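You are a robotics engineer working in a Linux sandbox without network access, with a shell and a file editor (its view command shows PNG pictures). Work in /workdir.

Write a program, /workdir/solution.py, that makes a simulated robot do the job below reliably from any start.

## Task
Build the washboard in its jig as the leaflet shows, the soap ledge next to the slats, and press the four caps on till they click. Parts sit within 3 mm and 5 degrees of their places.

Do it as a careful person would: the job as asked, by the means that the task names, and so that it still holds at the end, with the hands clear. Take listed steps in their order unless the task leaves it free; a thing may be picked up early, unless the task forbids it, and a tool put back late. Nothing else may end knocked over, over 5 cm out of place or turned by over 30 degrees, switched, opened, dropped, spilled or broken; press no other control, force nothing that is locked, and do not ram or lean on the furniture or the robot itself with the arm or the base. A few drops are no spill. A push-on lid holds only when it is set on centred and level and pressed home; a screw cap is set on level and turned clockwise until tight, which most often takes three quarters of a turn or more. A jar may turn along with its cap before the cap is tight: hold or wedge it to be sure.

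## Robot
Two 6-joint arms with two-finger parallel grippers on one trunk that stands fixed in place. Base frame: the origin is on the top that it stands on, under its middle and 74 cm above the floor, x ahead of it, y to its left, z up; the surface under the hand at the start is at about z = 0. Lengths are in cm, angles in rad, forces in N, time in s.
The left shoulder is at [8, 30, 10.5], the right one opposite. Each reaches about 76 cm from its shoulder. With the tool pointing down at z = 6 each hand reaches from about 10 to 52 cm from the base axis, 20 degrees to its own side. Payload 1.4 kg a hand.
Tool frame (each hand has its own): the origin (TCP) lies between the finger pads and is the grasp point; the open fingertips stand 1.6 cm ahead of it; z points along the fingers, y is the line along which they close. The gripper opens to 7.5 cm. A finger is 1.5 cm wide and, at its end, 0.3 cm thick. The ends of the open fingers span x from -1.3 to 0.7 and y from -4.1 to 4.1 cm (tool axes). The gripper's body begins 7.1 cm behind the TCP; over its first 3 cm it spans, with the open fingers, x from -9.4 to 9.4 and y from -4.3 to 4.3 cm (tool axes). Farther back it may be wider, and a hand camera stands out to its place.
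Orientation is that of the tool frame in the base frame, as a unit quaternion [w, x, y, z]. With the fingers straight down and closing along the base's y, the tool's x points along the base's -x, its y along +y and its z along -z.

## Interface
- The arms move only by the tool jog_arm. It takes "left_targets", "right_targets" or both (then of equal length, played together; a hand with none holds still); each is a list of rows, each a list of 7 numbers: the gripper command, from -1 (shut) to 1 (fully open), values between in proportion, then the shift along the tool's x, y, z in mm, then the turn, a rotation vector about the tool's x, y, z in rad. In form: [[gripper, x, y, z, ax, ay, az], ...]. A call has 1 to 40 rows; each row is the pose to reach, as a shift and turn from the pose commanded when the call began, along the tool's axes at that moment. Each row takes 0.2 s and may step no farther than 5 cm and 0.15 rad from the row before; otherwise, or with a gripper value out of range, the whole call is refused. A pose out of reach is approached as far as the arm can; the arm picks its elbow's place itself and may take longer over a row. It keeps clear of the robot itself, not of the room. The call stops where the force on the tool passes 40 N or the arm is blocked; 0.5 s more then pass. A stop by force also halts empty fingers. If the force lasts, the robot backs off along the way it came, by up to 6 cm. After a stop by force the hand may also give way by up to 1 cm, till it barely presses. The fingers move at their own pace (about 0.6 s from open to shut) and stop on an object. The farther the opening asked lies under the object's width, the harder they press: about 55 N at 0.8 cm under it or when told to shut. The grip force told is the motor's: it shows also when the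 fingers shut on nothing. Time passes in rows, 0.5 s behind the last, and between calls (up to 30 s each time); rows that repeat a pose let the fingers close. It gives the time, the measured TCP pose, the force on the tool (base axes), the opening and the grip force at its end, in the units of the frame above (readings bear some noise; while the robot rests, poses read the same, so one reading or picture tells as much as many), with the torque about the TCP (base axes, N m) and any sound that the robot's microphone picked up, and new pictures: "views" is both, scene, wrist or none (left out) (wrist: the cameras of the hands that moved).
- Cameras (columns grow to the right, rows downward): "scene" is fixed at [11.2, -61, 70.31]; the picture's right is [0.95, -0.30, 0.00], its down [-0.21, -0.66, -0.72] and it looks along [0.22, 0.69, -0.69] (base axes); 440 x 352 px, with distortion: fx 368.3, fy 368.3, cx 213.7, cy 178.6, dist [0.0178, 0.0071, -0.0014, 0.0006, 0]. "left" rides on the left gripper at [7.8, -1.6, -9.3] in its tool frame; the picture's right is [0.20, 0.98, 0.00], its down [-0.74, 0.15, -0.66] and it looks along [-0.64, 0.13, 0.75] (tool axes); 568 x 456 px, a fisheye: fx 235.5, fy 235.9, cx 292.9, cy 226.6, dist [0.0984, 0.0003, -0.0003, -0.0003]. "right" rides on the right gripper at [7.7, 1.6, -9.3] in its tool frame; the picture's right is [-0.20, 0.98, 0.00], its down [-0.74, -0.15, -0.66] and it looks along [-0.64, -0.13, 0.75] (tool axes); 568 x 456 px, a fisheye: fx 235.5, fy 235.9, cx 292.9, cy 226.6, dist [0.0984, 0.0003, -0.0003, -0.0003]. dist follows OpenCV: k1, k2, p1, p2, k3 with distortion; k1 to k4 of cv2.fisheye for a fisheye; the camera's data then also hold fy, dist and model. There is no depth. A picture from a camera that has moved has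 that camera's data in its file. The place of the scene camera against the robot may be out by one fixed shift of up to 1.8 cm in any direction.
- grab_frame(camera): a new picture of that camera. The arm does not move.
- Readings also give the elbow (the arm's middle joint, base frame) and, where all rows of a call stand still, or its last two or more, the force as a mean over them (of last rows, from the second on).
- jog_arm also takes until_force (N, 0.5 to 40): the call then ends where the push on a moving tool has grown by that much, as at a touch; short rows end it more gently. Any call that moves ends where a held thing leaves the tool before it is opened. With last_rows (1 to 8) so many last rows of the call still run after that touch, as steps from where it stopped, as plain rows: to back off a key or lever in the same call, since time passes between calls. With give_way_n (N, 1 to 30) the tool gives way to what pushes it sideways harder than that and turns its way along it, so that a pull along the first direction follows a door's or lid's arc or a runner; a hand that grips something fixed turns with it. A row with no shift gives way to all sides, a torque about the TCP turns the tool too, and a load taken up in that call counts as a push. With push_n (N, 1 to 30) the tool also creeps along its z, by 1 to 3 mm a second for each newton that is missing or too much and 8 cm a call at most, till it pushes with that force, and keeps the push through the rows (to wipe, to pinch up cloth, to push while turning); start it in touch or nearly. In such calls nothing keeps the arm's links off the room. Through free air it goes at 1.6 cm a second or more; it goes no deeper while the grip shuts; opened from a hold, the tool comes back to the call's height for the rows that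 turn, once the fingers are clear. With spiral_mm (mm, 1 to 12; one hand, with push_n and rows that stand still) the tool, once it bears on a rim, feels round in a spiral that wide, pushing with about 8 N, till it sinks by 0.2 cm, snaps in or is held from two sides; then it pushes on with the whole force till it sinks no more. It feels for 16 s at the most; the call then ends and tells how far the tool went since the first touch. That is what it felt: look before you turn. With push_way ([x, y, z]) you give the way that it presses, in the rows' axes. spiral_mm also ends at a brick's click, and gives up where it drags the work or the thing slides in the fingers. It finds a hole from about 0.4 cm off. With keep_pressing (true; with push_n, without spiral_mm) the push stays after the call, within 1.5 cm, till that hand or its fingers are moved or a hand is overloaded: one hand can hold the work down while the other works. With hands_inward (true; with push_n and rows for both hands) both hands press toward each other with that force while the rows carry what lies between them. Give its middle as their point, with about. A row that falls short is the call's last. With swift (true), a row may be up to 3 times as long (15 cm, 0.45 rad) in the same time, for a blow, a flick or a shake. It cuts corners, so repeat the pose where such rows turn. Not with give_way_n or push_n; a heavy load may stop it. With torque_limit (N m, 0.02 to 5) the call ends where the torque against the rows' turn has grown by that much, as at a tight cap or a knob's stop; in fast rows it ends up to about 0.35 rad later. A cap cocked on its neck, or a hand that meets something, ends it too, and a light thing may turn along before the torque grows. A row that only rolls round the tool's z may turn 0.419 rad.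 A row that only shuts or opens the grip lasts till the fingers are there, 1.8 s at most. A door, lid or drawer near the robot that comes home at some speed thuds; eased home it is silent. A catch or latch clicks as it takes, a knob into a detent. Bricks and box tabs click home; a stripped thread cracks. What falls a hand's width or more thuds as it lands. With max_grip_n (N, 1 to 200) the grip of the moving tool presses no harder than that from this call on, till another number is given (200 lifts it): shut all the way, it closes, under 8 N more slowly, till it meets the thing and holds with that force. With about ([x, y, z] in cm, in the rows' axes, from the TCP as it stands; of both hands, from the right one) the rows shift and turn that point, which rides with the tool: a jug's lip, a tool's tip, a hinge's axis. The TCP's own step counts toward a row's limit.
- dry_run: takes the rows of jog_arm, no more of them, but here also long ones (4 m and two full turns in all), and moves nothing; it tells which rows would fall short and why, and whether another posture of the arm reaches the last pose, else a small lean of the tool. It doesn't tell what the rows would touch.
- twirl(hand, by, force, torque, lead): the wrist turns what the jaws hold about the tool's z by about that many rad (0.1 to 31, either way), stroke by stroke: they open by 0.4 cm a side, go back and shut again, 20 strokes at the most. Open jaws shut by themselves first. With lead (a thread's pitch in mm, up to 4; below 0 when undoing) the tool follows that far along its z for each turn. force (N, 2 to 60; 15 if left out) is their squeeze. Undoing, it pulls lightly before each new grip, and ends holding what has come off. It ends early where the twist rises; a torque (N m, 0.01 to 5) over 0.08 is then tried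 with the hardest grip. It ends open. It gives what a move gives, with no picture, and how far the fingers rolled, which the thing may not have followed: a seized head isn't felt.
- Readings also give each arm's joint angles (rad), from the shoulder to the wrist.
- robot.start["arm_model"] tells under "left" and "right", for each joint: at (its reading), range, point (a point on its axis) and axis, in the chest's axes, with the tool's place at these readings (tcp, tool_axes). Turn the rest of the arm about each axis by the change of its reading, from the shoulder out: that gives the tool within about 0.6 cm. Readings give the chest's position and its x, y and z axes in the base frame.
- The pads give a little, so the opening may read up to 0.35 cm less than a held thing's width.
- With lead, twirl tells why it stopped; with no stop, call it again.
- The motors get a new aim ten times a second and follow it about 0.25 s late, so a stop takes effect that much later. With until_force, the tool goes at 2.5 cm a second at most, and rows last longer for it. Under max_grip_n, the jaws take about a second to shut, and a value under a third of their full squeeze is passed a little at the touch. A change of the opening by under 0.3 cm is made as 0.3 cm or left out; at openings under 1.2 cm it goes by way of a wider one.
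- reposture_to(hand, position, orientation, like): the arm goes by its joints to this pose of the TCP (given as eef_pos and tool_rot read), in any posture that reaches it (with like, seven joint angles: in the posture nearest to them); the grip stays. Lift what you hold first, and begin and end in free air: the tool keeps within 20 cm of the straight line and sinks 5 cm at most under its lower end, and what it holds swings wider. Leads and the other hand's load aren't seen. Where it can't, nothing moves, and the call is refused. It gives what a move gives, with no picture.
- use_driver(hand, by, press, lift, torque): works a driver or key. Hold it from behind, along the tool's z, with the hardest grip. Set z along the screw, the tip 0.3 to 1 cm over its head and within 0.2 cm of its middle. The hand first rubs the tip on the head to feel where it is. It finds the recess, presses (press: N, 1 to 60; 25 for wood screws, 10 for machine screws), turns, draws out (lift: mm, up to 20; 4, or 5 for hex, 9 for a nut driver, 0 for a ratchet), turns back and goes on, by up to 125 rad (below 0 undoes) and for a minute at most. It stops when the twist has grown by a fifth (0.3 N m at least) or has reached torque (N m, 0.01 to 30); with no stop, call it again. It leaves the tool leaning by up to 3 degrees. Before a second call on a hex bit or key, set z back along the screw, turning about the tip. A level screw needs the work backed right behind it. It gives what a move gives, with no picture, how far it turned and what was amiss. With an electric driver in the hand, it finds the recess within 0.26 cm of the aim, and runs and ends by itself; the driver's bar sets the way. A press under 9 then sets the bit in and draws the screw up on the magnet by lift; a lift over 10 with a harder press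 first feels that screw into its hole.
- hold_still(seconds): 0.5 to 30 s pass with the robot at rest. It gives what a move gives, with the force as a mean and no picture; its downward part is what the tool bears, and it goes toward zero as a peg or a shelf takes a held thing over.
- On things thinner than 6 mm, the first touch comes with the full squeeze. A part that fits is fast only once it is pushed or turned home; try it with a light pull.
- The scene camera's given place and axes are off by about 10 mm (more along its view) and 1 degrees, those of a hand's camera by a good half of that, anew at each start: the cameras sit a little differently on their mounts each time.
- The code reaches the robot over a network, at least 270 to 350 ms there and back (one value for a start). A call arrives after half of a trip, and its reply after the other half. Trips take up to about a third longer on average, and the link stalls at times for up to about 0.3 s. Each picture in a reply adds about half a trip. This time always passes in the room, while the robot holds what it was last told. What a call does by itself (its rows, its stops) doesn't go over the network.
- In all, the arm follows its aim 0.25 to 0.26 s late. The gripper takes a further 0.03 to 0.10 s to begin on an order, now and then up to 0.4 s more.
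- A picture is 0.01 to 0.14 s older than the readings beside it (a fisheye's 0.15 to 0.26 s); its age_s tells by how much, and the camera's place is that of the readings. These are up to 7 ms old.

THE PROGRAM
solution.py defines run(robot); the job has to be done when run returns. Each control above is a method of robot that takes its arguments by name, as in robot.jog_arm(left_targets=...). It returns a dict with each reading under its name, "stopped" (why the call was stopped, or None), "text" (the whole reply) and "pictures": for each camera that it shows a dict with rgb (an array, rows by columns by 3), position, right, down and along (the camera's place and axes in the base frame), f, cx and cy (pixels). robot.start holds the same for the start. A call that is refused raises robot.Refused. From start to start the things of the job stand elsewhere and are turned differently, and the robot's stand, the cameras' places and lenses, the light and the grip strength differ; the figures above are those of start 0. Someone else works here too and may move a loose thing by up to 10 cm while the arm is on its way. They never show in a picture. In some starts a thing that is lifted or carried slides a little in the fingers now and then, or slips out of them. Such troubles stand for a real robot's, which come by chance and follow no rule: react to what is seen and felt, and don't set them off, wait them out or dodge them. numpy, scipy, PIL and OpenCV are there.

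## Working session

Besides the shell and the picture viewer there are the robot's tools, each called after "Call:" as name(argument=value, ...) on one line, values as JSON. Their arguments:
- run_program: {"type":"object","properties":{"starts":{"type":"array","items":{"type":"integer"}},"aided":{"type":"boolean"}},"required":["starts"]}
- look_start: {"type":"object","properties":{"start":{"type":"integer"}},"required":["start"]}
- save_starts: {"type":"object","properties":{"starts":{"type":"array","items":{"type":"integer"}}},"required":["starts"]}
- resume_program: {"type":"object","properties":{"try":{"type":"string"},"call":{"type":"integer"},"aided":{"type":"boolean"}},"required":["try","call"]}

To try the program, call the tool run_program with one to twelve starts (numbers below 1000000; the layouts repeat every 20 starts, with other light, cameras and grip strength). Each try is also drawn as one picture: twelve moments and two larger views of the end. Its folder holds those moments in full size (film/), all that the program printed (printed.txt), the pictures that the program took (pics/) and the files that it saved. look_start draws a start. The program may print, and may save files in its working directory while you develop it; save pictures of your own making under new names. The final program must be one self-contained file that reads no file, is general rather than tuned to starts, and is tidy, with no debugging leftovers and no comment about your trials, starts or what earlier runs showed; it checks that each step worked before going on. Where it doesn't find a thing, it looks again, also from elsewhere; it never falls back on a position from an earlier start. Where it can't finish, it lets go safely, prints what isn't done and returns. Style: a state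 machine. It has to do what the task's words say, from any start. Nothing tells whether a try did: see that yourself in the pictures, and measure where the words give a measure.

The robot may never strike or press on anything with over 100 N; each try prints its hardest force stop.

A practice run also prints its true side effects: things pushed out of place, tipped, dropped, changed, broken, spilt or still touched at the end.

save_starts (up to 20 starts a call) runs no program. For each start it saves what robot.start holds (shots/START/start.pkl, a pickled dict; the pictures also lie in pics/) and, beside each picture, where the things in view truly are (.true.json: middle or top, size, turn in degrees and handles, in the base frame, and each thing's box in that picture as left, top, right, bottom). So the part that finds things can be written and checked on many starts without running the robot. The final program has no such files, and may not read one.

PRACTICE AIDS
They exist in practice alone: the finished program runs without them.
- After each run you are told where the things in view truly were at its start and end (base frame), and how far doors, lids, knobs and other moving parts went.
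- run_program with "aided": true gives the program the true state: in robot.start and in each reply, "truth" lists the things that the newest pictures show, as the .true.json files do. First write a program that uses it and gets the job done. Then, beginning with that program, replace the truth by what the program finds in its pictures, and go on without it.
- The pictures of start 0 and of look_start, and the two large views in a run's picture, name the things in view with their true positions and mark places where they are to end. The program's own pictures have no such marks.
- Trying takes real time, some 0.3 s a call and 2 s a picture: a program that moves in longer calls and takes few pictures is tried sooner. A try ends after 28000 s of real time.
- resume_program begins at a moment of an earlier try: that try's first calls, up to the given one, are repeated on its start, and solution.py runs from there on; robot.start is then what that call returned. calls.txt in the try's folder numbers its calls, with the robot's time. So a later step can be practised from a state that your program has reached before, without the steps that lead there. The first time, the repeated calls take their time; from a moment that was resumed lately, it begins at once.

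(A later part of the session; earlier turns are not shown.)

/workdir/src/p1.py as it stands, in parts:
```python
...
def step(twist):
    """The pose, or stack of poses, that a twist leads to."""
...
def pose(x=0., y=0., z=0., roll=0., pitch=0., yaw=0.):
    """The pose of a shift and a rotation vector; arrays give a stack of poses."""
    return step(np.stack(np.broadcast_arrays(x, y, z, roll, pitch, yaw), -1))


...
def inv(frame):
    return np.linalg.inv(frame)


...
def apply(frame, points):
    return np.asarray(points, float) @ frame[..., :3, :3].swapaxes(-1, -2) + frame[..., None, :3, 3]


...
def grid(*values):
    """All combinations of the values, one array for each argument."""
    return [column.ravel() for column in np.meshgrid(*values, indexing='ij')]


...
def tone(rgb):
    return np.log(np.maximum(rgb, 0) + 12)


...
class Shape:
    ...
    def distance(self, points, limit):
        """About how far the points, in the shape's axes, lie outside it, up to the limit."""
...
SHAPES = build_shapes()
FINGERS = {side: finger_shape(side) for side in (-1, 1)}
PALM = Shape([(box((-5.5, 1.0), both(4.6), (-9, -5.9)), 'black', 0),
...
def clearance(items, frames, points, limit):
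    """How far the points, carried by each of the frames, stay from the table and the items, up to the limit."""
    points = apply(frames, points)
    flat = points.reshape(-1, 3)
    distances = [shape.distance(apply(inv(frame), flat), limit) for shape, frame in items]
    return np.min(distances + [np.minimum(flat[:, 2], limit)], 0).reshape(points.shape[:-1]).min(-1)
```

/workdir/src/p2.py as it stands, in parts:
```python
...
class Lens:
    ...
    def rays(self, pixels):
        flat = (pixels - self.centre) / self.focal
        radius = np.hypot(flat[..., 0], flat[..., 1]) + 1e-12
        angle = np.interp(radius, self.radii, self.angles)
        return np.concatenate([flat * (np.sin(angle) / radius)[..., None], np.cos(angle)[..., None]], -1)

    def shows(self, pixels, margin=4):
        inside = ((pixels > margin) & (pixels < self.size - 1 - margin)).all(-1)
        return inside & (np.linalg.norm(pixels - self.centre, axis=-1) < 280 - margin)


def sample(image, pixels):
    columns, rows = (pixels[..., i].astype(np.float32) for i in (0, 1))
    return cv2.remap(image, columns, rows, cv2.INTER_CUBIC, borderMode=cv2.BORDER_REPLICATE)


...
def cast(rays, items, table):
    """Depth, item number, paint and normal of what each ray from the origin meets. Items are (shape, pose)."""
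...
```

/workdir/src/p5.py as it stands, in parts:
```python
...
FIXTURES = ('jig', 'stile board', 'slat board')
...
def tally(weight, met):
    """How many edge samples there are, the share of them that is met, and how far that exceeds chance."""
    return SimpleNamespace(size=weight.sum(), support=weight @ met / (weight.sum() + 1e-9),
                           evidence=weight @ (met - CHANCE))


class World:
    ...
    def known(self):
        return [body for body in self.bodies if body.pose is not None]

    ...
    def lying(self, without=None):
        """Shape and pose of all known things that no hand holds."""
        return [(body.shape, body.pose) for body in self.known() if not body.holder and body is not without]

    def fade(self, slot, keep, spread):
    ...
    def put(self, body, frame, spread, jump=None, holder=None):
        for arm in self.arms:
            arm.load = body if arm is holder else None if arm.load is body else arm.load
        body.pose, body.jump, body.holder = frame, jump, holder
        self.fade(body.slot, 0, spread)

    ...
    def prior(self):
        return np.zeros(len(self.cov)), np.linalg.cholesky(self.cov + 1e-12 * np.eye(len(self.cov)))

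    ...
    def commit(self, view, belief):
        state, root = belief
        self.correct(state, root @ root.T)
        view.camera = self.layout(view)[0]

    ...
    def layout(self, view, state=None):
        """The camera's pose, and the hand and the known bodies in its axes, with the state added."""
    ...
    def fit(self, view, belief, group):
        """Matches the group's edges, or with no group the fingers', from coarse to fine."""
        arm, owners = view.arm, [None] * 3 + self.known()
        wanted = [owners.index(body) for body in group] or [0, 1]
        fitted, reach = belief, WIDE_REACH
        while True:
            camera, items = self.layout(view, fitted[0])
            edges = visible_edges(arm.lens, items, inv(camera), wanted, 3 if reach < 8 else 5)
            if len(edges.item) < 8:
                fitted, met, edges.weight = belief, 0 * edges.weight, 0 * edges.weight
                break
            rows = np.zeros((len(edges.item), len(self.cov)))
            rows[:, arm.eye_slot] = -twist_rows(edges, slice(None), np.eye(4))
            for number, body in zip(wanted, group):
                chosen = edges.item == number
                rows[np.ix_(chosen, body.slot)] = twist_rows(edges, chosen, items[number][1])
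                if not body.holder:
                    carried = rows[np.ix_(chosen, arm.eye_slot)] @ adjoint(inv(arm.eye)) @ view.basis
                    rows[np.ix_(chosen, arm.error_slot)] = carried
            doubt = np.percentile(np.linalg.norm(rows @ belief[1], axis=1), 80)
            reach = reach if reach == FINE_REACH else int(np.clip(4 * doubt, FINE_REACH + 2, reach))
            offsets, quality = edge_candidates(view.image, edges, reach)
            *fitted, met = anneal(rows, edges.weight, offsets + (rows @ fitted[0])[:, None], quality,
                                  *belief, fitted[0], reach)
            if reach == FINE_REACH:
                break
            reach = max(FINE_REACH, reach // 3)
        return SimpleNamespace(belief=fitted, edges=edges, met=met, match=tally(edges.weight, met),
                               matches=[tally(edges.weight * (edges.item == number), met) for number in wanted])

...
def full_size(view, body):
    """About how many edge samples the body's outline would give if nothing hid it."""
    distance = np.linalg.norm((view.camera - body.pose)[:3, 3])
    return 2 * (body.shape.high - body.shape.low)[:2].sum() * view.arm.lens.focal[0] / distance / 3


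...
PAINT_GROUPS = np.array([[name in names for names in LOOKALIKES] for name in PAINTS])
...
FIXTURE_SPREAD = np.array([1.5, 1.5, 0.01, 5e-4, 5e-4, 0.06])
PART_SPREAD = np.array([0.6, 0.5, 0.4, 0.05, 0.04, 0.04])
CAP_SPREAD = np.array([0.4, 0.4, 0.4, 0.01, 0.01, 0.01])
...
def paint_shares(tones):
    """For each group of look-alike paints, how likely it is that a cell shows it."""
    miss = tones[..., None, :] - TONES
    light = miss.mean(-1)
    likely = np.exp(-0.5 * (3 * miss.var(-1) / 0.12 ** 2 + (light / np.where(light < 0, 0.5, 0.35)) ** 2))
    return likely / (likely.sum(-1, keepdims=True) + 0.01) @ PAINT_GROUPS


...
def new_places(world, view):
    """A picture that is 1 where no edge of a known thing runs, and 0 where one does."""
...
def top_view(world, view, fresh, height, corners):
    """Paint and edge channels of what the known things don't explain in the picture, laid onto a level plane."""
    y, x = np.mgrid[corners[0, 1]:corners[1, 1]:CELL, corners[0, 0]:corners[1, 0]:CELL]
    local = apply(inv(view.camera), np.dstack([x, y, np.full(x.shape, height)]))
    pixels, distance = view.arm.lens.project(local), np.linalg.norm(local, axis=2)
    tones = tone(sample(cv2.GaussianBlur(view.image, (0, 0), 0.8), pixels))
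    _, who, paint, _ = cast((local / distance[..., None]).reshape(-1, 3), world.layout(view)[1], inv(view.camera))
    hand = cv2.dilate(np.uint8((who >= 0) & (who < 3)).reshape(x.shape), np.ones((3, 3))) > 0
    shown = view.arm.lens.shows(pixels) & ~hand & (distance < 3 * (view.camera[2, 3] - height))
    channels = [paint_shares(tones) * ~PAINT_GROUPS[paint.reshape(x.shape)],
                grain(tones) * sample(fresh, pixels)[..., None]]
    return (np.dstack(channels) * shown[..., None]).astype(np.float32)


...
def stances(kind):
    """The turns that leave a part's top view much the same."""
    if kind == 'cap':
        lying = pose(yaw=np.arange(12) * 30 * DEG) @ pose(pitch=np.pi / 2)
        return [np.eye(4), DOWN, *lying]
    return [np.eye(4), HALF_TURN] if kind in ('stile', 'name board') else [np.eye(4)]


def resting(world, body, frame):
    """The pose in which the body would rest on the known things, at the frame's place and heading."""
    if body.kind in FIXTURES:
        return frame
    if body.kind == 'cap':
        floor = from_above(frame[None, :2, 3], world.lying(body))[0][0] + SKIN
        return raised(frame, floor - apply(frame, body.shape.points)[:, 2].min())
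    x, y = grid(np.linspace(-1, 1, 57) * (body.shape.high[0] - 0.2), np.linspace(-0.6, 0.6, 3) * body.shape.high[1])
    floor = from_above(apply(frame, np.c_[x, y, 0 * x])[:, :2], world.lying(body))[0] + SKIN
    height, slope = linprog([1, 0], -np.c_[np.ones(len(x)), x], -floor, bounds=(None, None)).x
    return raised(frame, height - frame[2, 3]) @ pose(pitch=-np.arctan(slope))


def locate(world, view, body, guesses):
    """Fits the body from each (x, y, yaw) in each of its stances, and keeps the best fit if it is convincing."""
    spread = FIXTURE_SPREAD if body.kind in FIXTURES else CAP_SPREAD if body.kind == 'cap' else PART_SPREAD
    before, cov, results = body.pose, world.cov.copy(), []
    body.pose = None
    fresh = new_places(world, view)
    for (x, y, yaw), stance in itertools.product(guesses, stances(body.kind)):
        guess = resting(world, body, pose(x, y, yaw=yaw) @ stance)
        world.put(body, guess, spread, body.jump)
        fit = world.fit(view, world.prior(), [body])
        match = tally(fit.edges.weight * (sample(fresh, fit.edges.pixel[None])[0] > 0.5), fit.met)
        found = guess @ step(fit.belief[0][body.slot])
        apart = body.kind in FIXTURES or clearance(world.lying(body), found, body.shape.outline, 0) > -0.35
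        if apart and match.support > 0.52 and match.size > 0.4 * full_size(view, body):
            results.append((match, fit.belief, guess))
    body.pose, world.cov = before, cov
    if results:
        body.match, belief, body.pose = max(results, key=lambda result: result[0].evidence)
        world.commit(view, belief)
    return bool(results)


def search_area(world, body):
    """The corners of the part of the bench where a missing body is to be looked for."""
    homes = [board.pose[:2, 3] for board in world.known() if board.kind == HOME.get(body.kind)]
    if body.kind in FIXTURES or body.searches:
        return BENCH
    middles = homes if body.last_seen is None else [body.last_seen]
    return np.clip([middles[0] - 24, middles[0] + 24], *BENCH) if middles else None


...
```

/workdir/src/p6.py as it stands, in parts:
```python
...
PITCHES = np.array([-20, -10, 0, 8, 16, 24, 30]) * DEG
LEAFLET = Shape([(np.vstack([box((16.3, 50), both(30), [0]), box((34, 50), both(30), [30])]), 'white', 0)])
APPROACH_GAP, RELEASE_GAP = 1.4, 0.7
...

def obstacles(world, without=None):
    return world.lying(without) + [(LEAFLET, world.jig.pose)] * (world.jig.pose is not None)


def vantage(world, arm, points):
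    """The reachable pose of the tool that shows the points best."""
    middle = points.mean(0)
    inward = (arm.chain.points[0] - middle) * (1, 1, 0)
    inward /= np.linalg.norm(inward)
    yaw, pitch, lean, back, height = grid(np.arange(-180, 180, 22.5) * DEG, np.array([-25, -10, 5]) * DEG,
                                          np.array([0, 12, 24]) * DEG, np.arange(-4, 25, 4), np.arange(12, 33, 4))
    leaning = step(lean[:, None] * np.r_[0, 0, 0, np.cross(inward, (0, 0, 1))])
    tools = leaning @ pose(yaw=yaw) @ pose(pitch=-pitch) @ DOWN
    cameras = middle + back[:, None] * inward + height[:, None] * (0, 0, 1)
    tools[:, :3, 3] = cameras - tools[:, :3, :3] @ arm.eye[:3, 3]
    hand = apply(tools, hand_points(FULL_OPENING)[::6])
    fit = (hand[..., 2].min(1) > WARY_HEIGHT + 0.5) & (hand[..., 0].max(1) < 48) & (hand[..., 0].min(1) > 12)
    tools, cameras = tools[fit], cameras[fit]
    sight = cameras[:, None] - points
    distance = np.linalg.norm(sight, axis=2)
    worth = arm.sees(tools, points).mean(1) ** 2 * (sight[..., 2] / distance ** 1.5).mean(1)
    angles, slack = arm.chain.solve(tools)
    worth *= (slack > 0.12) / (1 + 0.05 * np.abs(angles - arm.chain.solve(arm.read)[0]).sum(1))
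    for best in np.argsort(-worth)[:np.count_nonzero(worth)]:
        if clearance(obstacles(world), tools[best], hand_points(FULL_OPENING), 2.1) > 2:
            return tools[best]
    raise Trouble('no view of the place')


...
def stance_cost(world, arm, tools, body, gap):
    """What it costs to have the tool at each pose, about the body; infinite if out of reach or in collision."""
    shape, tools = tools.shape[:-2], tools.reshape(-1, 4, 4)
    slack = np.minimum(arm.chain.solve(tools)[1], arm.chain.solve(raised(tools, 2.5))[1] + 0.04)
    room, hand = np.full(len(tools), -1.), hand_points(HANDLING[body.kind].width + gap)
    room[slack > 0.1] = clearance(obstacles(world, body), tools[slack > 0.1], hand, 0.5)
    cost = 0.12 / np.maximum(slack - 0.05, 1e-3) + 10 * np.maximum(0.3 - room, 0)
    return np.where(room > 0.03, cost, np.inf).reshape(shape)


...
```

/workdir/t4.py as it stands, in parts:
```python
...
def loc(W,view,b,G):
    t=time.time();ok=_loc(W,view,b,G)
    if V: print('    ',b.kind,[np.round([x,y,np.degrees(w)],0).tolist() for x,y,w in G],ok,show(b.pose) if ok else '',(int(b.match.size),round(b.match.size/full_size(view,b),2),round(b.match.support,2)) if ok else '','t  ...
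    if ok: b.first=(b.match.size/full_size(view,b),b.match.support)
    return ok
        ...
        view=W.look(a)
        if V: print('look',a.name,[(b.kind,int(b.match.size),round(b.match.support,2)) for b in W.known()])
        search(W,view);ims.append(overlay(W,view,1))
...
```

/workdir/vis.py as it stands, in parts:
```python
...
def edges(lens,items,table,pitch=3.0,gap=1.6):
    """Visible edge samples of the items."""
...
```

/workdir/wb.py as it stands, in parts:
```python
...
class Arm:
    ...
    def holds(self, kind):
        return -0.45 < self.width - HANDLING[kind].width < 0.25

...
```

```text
     cap [[61.0, 24.0, 0.0], [26.0, 37.0, 0.0], [27.0, 27.0, 0.0]] True [26.4  26.9   1.59 -0.01 -0.01 -0.  ] (13, np.float64(0.72), np.float64(0.58)) t 0.5
     cap [[61.0, 24.0, 0.0], [26.0, 37.0, 0.0], [55.0, 18.0, 0.0]] True [55.18 17.67  1.16  0.   89.99 89.99] (14, np.float64(0.87), np.float64(0.6)) t 0.6
     cap [[55.0, 19.0, 0.0], [61.0, 24.0, 0.0], [26.0, 37.0, 0.0]] True [55.44 19.11  1.07 -0.   -0.    0.  ] (14, np.float64(0.94), np.float64(0.52)) t 0.5
     cap [[61.0, 24.0, 0.0], [26.0, 37.0, 0.0], [32.0, 29.0, 0.0]] False   t 0.4
look left [('jig', 244, np.float64(0.56)), ('stile board', 1, np.float64(0.25)), ('slat board', 513, np.float64(0.37)), ('slat', 100, np.float64(0.75)), ('slat', 102, np.float64(0.48)), ('slat', 61, np.float64(0.46)), ('cap', 18, np.float64(0.39)), ('cap', 0, np.float64(0.0)), ('cap', 0, np.float64(0.0))]
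     strip [] False   t 0.1
     name board [[39.0, 26.0, 2.0], [37.0, 26.0, 2.0], [41.0, 26.0, 2.0]] False   t 0.3
     stile [] False   t 0.1
     slat [[42.0, 38.0, 2.0], [40.0, 33.0, 2.0], [41.0, 38.0, 2.0]] True [40.57 37.84  0.58 -1.76 -0.02  1.51] (92, np.float64(0.91), np.float64(0.6)) t 0.2
     slat [[40.0, 33.0, 2.0], [42.0, 34.0, 2.0], [37.0, 30.0, 2.0]] False   t 0.2
     cap [[50.0, 38.0, 0.0], [26.0, 37.0, 0.0], [48.0, 34.0, 0.0]] False   t 0.7
look right [('jig', 190, np.float64(0.71)), ('stile board', 242, np.float64(0.46)), ('slat board', 0, np.float64(0.0)), ('slat', 0, np.float64(0.0)), ('slat', 0, np.float64(0.0)), ('slat', 0, np.float64(0.0)), ('slat', 0, np.float64(0.0)), ('cap', 0, np.float64(0.0)), ('cap', 0, np.float64(0.0)), ('cap', 0, np.float64(0.0))]
     strip [[39.0, -10.0, -2.0], [37.0, -10.0, -2.0], [26.0, -25.0, -90.0]] False   t 0.1
     name board [] False   t 0.0
     stile [[26.0, -26.0, -90.0], [26.0, -15.0, -90.0], [26.0, -18.0, -90.0]] False   t 0.3
     slat [[38.0, 8.0, -2.0], [36.0, 8.0, 2.0], [31.0, 8.0, 2.0]] False   t 0.1
     cap [[22.0, 7.0, 0.0], [18.0, 7.0, 0.0], [15.0, 7.0, 0.0]] False   t 0.5
look right [('jig', 262, np.float64(0.73)), ('stile board', 547, np.float64(0.41)), ('slat board', 0, np.float64(0.0)), ('slat', 0, np.float64(0.0)), ('slat', 0, np.float64(0.0)), ('slat', 0, np.float64(0.0)), ('slat', 0, np.float64(0.0)), ('cap', 0, np.float64(0.0)), ('cap', 0, np.float64(0.0)), ('cap', 0, np.float64(0.0))]
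     strip [[41.0, -23.0, 86.0], [36.0, -23.0, -90.0], [32.0, -25.0, -90.0]] False   t 0.1
     name board [] False   t 0.0
     stile [[39.0, -26.0, -90.0], [39.0, -15.0, -90.0], [43.0, -15.0, -90.0]] False   t 0.3
     slat [[22.0, 9.0, -90.0], [22.0, 11.0, -90.0], [22.0, 7.0, -90.0]] False   t 0.1
     cap [[24.0, 12.0, 0.0], [26.0, 9.0, 0.0], [22.0, 11.0, 0.0]] False   t 0.3
look right [('jig', 180, np.float64(0.7)), ('stile board', 351, np.float64(0.33)), ('slat board', 0, np.float64(0.0)), ('slat', 0, np.float64(0.0)), ('slat', 0, np.float64(0.0)), ('slat', 0, np.float64(0.0)), ('slat', 0, np.float64(0.0)), ('cap', 0, np.float64(0.0)), ('cap', 0, np.float64(0.0)), ('cap', 0, np.float64(0.0))]
     strip [[41.0, -16.0, -90.0], [34.0, -23.0, -90.0], [32.0, -22.0, -90.0]] False   t 0.1
     name board [] False   t 0.0
     stile [[38.0, -15.0, -90.0], [34.0, -15.0, -90.0], [34.0, -27.0, -90.0]] False   t 0.3
     slat [] False   t 0.0Traceback (most recent call last):
  File "/workdir/t4.py", line 21, in <module>
    search(W,view);ims.append(overlay(W,view,1))
    ~~~~~~^^^^^^^^
  File "/workdir/wb.py", line 970, in search
    if not locate(world, view, body, guesses):
           ~~~~~~^^^^^^^^^^^^^^^^^^^^^^^^^^^^
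  File "/workdir/t4.py", line 6, in loc
    t=time.time();ok=_loc(W,view,b,G)
                     ~~~~^^^^^^^^^^^^
  File "/workdir/wb.py", line 937, in locate
    match = tally(fit.edges.weight * (sample(fresh, fit.edges.pixel[None])[0] > 0.5), fit.met)
                                      ~~~~~~^^^^^^^^^^^^^^^^^^^^^^^^^^^^^^
  File "/workdir/wb.py", line 280, in sample
    return cv2.remap(image, columns, rows, cv2.INTER_CUBIC, borderMode=cv2.BORDER_REPLICATE)
           ~~~~~~~~~^^^^^^^^^^^^^^^^^^^^^^^^^^^^^^^^^^^^^^^^^^^^^^^^^^^^^^^^^^^^^^^^^^^^^^^^
cv2.error: OpenCV(4.12.0) /io/opencv/modules/imgproc/src/imgwarp.cpp:1703: error: (-215:Assertion failed) !_map1.empty() in function 'remap'
```

```bash
cd /workdir && python - <<'EOF'
s=open('src/p5.py').read()
s=s.replace('''        """Shape and pose of all known things that no hand holds."""
        return [(body.shape, body.pose) for body in self.known() if not body.holder and body is not without]
''','''        """Shape and pose of all known things that no hand holds, and of the leaflet behind the jig."""
        items = [(body.shape, body.pose) for body in self.known() if not body.holder and body is not without]
        return items + [(LEAFLET, frame) for shape, frame in items if shape is self.jig.shape]
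''')
s=s.replace("return SimpleNamespace(belief=fitted, edges=edges, met=met, match","return SimpleNamespace(belief=fitted, items=items, edges=edges, met=met, match")
s=s.replace('''    _, who, paint, _ = cast((local / distance[..., None]).reshape(-1, 3), world.layout(view)[1], inv(view.camera))
    hand = cv2.dilate(np.uint8((who >= 0) & (who < 3)).reshape(x.shape), np.ones((3, 3))) > 0
    shown = view.arm.lens.shows(pixels) & ~hand & (distance < 3 * (view.camera[2, 3] - height))
''','''    items = world.layout(view)[1][:3] + [(shape, inv(view.camera) @ frame) for shape, frame in world.lying()]
    _, who, paint, _ = cast((local / distance[..., None]).reshape(-1, 3), items, inv(view.camera))
    screens = [number for number, (shape, _) in enumerate(items) if number < 3 or shape is LEAFLET]
    hidden = cv2.dilate(np.uint8(np.isin(who, screens)).reshape(x.shape), np.ones((3, 3))) > 0
    shown = view.arm.lens.shows(pixels) & ~hidden & (distance < 3 * (view.camera[2, 3] - height))
''')
a=s.index("def locate(");b=s.index("def search_area")
s=s[:a]+'''def shows_all_sides(fit, number):
    """Whether all four sides of the fitted item are in view, and none that should stand out is absent."""
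    shape, frame = fit.items[number]
    local, strong = apply(inv(frame), fit.edges.point), fit.edges.weight > 0.6
    sides = [sign * local[:, axis] > shape.high[axis] - 0.25 for axis in (0, 1) for sign in (-1, 1)]
    return all(side.sum() >= 3 and fit.met[side & strong].sum() > 0.4 * (side & strong).sum() - 1 for side in sides)


def shows_its_paints(view, fit, number):
    """Whether the picture has the right colours where the fitted item should be."""
    low, high = fit.edges.pixel.min(0), fit.edges.pixel.max(0)
    stride = np.sqrt(np.prod(high - low + 1)) / 50
    pixels = np.c_[tuple(grid(np.arange(low[0], high[0], stride), np.arange(low[1], high[1], stride)))]
    _, who, paint, _ = cast(view.arm.lens.rays(pixels), fit.items, inv(view.camera))
    shares, groups = paint_shares(tone(sample(view.image, pixels[None])))[0], PAINT_GROUPS[paint]
    groups = groups & (who == number)[:, None]
    return ((shares * groups).sum(0) > 0.4 * groups.sum(0) - 0.03 * groups.sum()).all()


def locate(world, view, body, guesses):
    """Fits the body from each (x, y, yaw) in each of its stances, and keeps the best fit if it is convincing."""
    fixture = body.kind in FIXTURES
    spread = FIXTURE_SPREAD if fixture else CAP_SPREAD if body.kind == 'cap' else PART_SPREAD
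    before, cov, results = body.pose, world.cov.copy(), []
    body.pose = None
    fresh = new_places(world, view)
    for (x, y, yaw), stance in itertools.product(guesses, stances(body.kind)):
        guess = resting(world, body, pose(x, y, yaw=yaw) @ stance)
        world.put(body, guess, spread, body.jump)
        fit, number = world.fit(view, world.prior(), [body]), 3 + world.known().index(body)
        match = tally(fit.edges.weight * fresh[tuple(fit.edges.pixel.round().astype(int).T[::-1])], fit.met)
        found = guess @ step(fit.belief[0][body.slot])
        if (match.support > 0.5 and match.size > 0.4 * full_size(view, body)
                and (body.kind == 'cap' or shows_all_sides(fit, number))
                and (fixture or shows_its_paints(view, fit, number))
                and (fixture or clearance(world.lying(body), found, body.shape.outline, 0) > -0.4)):
            results.append((match, fit.belief, guess))
    body.pose, world.cov = before, cov
    if results:
        body.match, belief, body.pose = max(results, key=lambda result: result[0].evidence)
        world.commit(view, belief)
    return bool(results)


'''+s[b:]
open('src/p5.py','w').write(s)
s=open('src/p6.py').read()
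a=s.index("LEAFLET =");b=s.index("\n",a)+1;leaf=s[a:b];s=s[:a]+s[b:]
a=s.index("def obstacles");b=s.index("def vantage");s=s[:a]+s[b:]
s=s.replace("obstacles(world, body)","world.lying(body)").replace("obstacles(world)","world.lying()")
open('src/p6.py','w').write(s)
s=open('src/p1.py').read()
s=s.replace("FINGERS = {",leaf+"FINGERS = {")
open('src/p1.py','w').write(s)
s=open('t4.py').read()
s=s.replace("round(b.match.size/full_size(view,b),2),round(b.match.support,2))","round(float(b.match.size/full_size(view,b)),2),round(float(b.match.support),2))").replace("[(b.kind,int(b.match.size),round(b.match.support,2)) for b in W.known()]","' '.join('%s:%d/%.2f'%(b.kind,b.match.size,b.match.support) for b in W.known() if b.match.size)")
open('t4.py','w').write(s)
EOF
./build.sh; python t4.py 008_start0 -v;  python t4.py 008_start2 008_start4 008_start10 009
```

```text
look left 
     jig [[38.0, 2.0, 0.0], [38.0, -1.0, 3.0], [39.0, 0.0, 9.0]] True [38.5   2.74  0.   -0.    0.    0.83] (496, 1.8, 0.72) t 0.3
     stile board [[34.0, -22.0, 0.0], [39.0, -22.0, 0.0], [35.0, -22.0, 0.0]] False   t 0.2
     slat board [[39.0, -23.0, 0.0], [41.0, -23.0, 3.0], [37.0, -23.0, 0.0]] False   t 0.2
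look left jig:209/0.72
     stile board [[38.0, 24.0, 0.0], [38.0, 29.0, 0.0], [38.0, 26.0, 0.0]] False   t 0.3
     slat board [[38.0, 26.0, 0.0], [38.0, 31.0, 0.0], [38.0, 23.0, 3.0]] False   t 0.5
look left jig:248/0.75
     stile board [[38.0, 29.0, 0.0], [38.0, 33.0, 3.0], [38.0, 26.0, 0.0]] True [38.48 28.89  0.   -0.    0.    0.6 ] (506, 1.84, 0.64) t 0.2
     slat board [[38.0, 26.0, 0.0], [37.0, 26.0, 0.0], [35.0, 26.0, 0.0]] False   t 0.3
     strip [[38.0, 26.0, 2.0], [38.0, 37.0, 2.0], [37.0, 26.0, 2.0]] True [38.4  36.72  1.54  0.73 -0.22  0.49] (209, 1.37, 0.76) t 0.3
     strip [[39.0, 26.0, 2.0], [37.0, 26.0, 2.0], [40.0, 26.0, 2.0]] True [38.53 26.34  1.58  0.07  0.01  0.85] (110, 0.69, 0.86) t 0.5
     stile [[34.0, 33.0, 2.0], [38.0, 21.0, 2.0], [36.0, 33.0, 2.0]] True [33.79 32.69  1.66  0.46  0.19  1.26] (172, 0.99, 0.8) t 0.6
     stile [[38.0, 21.0, 2.0], [36.0, 21.0, 2.0], [33.0, 21.0, 2.0]] False   t 0.6
look right jig:183/0.77
     slat board [[38.0, -24.0, 0.0], [38.0, -22.0, 0.0], [42.0, -24.0, 0.0]] False   t 0.2
     stile [[37.0, 6.0, 2.0], [35.0, 6.0, 2.0], [33.0, 6.0, 2.0]] False   t 0.5
look right jig:261/0.73
     slat board [[38.0, -24.0, 0.0], [42.0, -24.0, 0.0], [51.0, -24.0, 0.0]] False   t 0.4
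     stile [] False   t 0.0
look right jig:167/0.73
     slat board [[38.0, -24.0, -3.0], [41.0, -24.0, -3.0], [38.0, -40.0, 0.0]] False   t 0.3
     stile [] False   t 0.0
008_start0 15s min vis 0.69 sup 0.64 ['slat board', 'name board', 'stile', 'slat', 'slat', 'slat', 'slat', 'slat', 'cap', 'cap', 'cap', 'cap'] ['stile off [-4.7  11.31  0.03  0.01  0.    0.01] ([33.77 32.78  1.66  0.45  0.18  1.05])', 'slat MISSING', 'slat MISSING', 'slat MISSING', 'slat MISSING', 'slat MISSING', 'name board MISSING', 'cap MISSING', 'cap MISSING', 'cap MISSING', 'cap MISSING', 'slat board MISSING']
008_start2 23s min vis 0.54 sup 0.55 ['cap'] ['stile off [-3.43 -0.37  0.32 -0.07 -0.04 -3.14] ([ 34.57  12.48   1.94   1.56  -2.53 179.09])', 'slat off [-1.96 -0.22 -0.59 -0.01  0.04 -0.01] ([ 26.25 -28.14   1.    -0.8    2.33 -91.52])', 'cap off [ 0.    0.37  0.44  1.19  1.22 -1.19] ([ 27.76 -43.3    2.04   0.    89.97  89.99])', 'cap off [-4.93  0.36  0.4   0.8   1.42 -0.8 ] ([ 37.69 -43.49   1.99  -0.    89.96 120.  ])', 'cap off [ 0.07  0.36  0.4   0.8   1.42 -0.8 ] ([ 37.69 -43.49   1.99  -0.    89.96 120.  ])', 'cap off [ 0.12  0.37 -0.1   0.39  1.53 -0.39] ([ 42.63 -43.6    1.5    0.    89.99 149.99])']
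008_start4 11s min vis 0.58 sup 0.58 ['jig', 'slat board', 'name board', 'slat', 'slat', 'slat', 'slat', 'slat', 'cap', 'cap', 'cap', 'cap'] ['stile off [ 0.79 -0.24  0.06 -0.01  0.   -0.01] ([33.7  14.    1.68 -0.7   0.28  2.22])', 'strip off [ 0.89 -0.23 -0.04  0.01  0.   -0.01] ([33.5  19.21  1.58  0.37  0.12  2.25])', 'stile off [ 0.79 -0.08  0.14  0.   -0.11 -0.01] ([23.89  1.74  1.66  0.14 -6.05  0.42])', 'strip off [ 0.66 -0.27 -0.05 -0.02  0.   -0.01] ([33.88  8.76  1.57 -1.22  0.02  2.34])', 'slat MISSING', 'slat MISSING', 'slat MISSING', 'slat MISSING', 'slat MISSING', 'name board MISSING', 'cap MISSING', 'cap MISSING', 'cap MISSING', 'cap MISSING', 'stile board off [ 0.78 -0.25 -0.   -0.    0.   -0.01] ([33.79 11.39 -0.   -0.    0.    2.23])', 'slat board MISSING', 'jig MISSING']
008_start10 23s min vis 0.68 sup 0.53 [] ['cap off [-0.11  0.51 -0.24  1.57  0.92 -1.57] ([ 26.98 -38.13   1.35   0.    89.99  60.01])', 'cap off [-0.59  0.04  0.04  2.11  0.22 -2.11] ([ 33.44 -37.8    1.64  -0.    90.   -60.01])', 'cap off [-0.15  0.47  0.47  1.2   1.22 -1.2 ] ([ 37.02 -38.26   2.07   0.    90.    89.99])', 'cap off [-0.19  0.49 -0.44  0.8   1.42 -0.8 ] ([ 42.06 -38.35   1.16   0.01  89.99 120.  ])']
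009_start3 23s min vis 0.68 sup 0.55 [] ['slat off [ 0.38 -0.54 -0.21 -0.04 -0.02  0.01] ([ 26.13 -25.23   1.39  -2.1   -1.11 -90.36])', 'cap off [ 0.16 -0.58 -0.03  0.45  1.52 -0.45] ([ 28.89 -36.8    1.57  -0.    90.   -90.02])', 'cap off [ 0.34  0.41  0.43  2.21  0.02 -2.21] ([ 32.75 -38.15   2.03   0.    89.99  -0.  ])', 'cap off [ 0.38  0.47  0.47  2.21  0.02 -2.21] ([ 37.71 -38.2    2.07   0.    89.99  -0.  ])', 'cap off [-0.26  0.5  -0.4  -0.11  1.57  0.11] ([ 44.93 -39.35   1.19   0.    89.98 120.01])']
```

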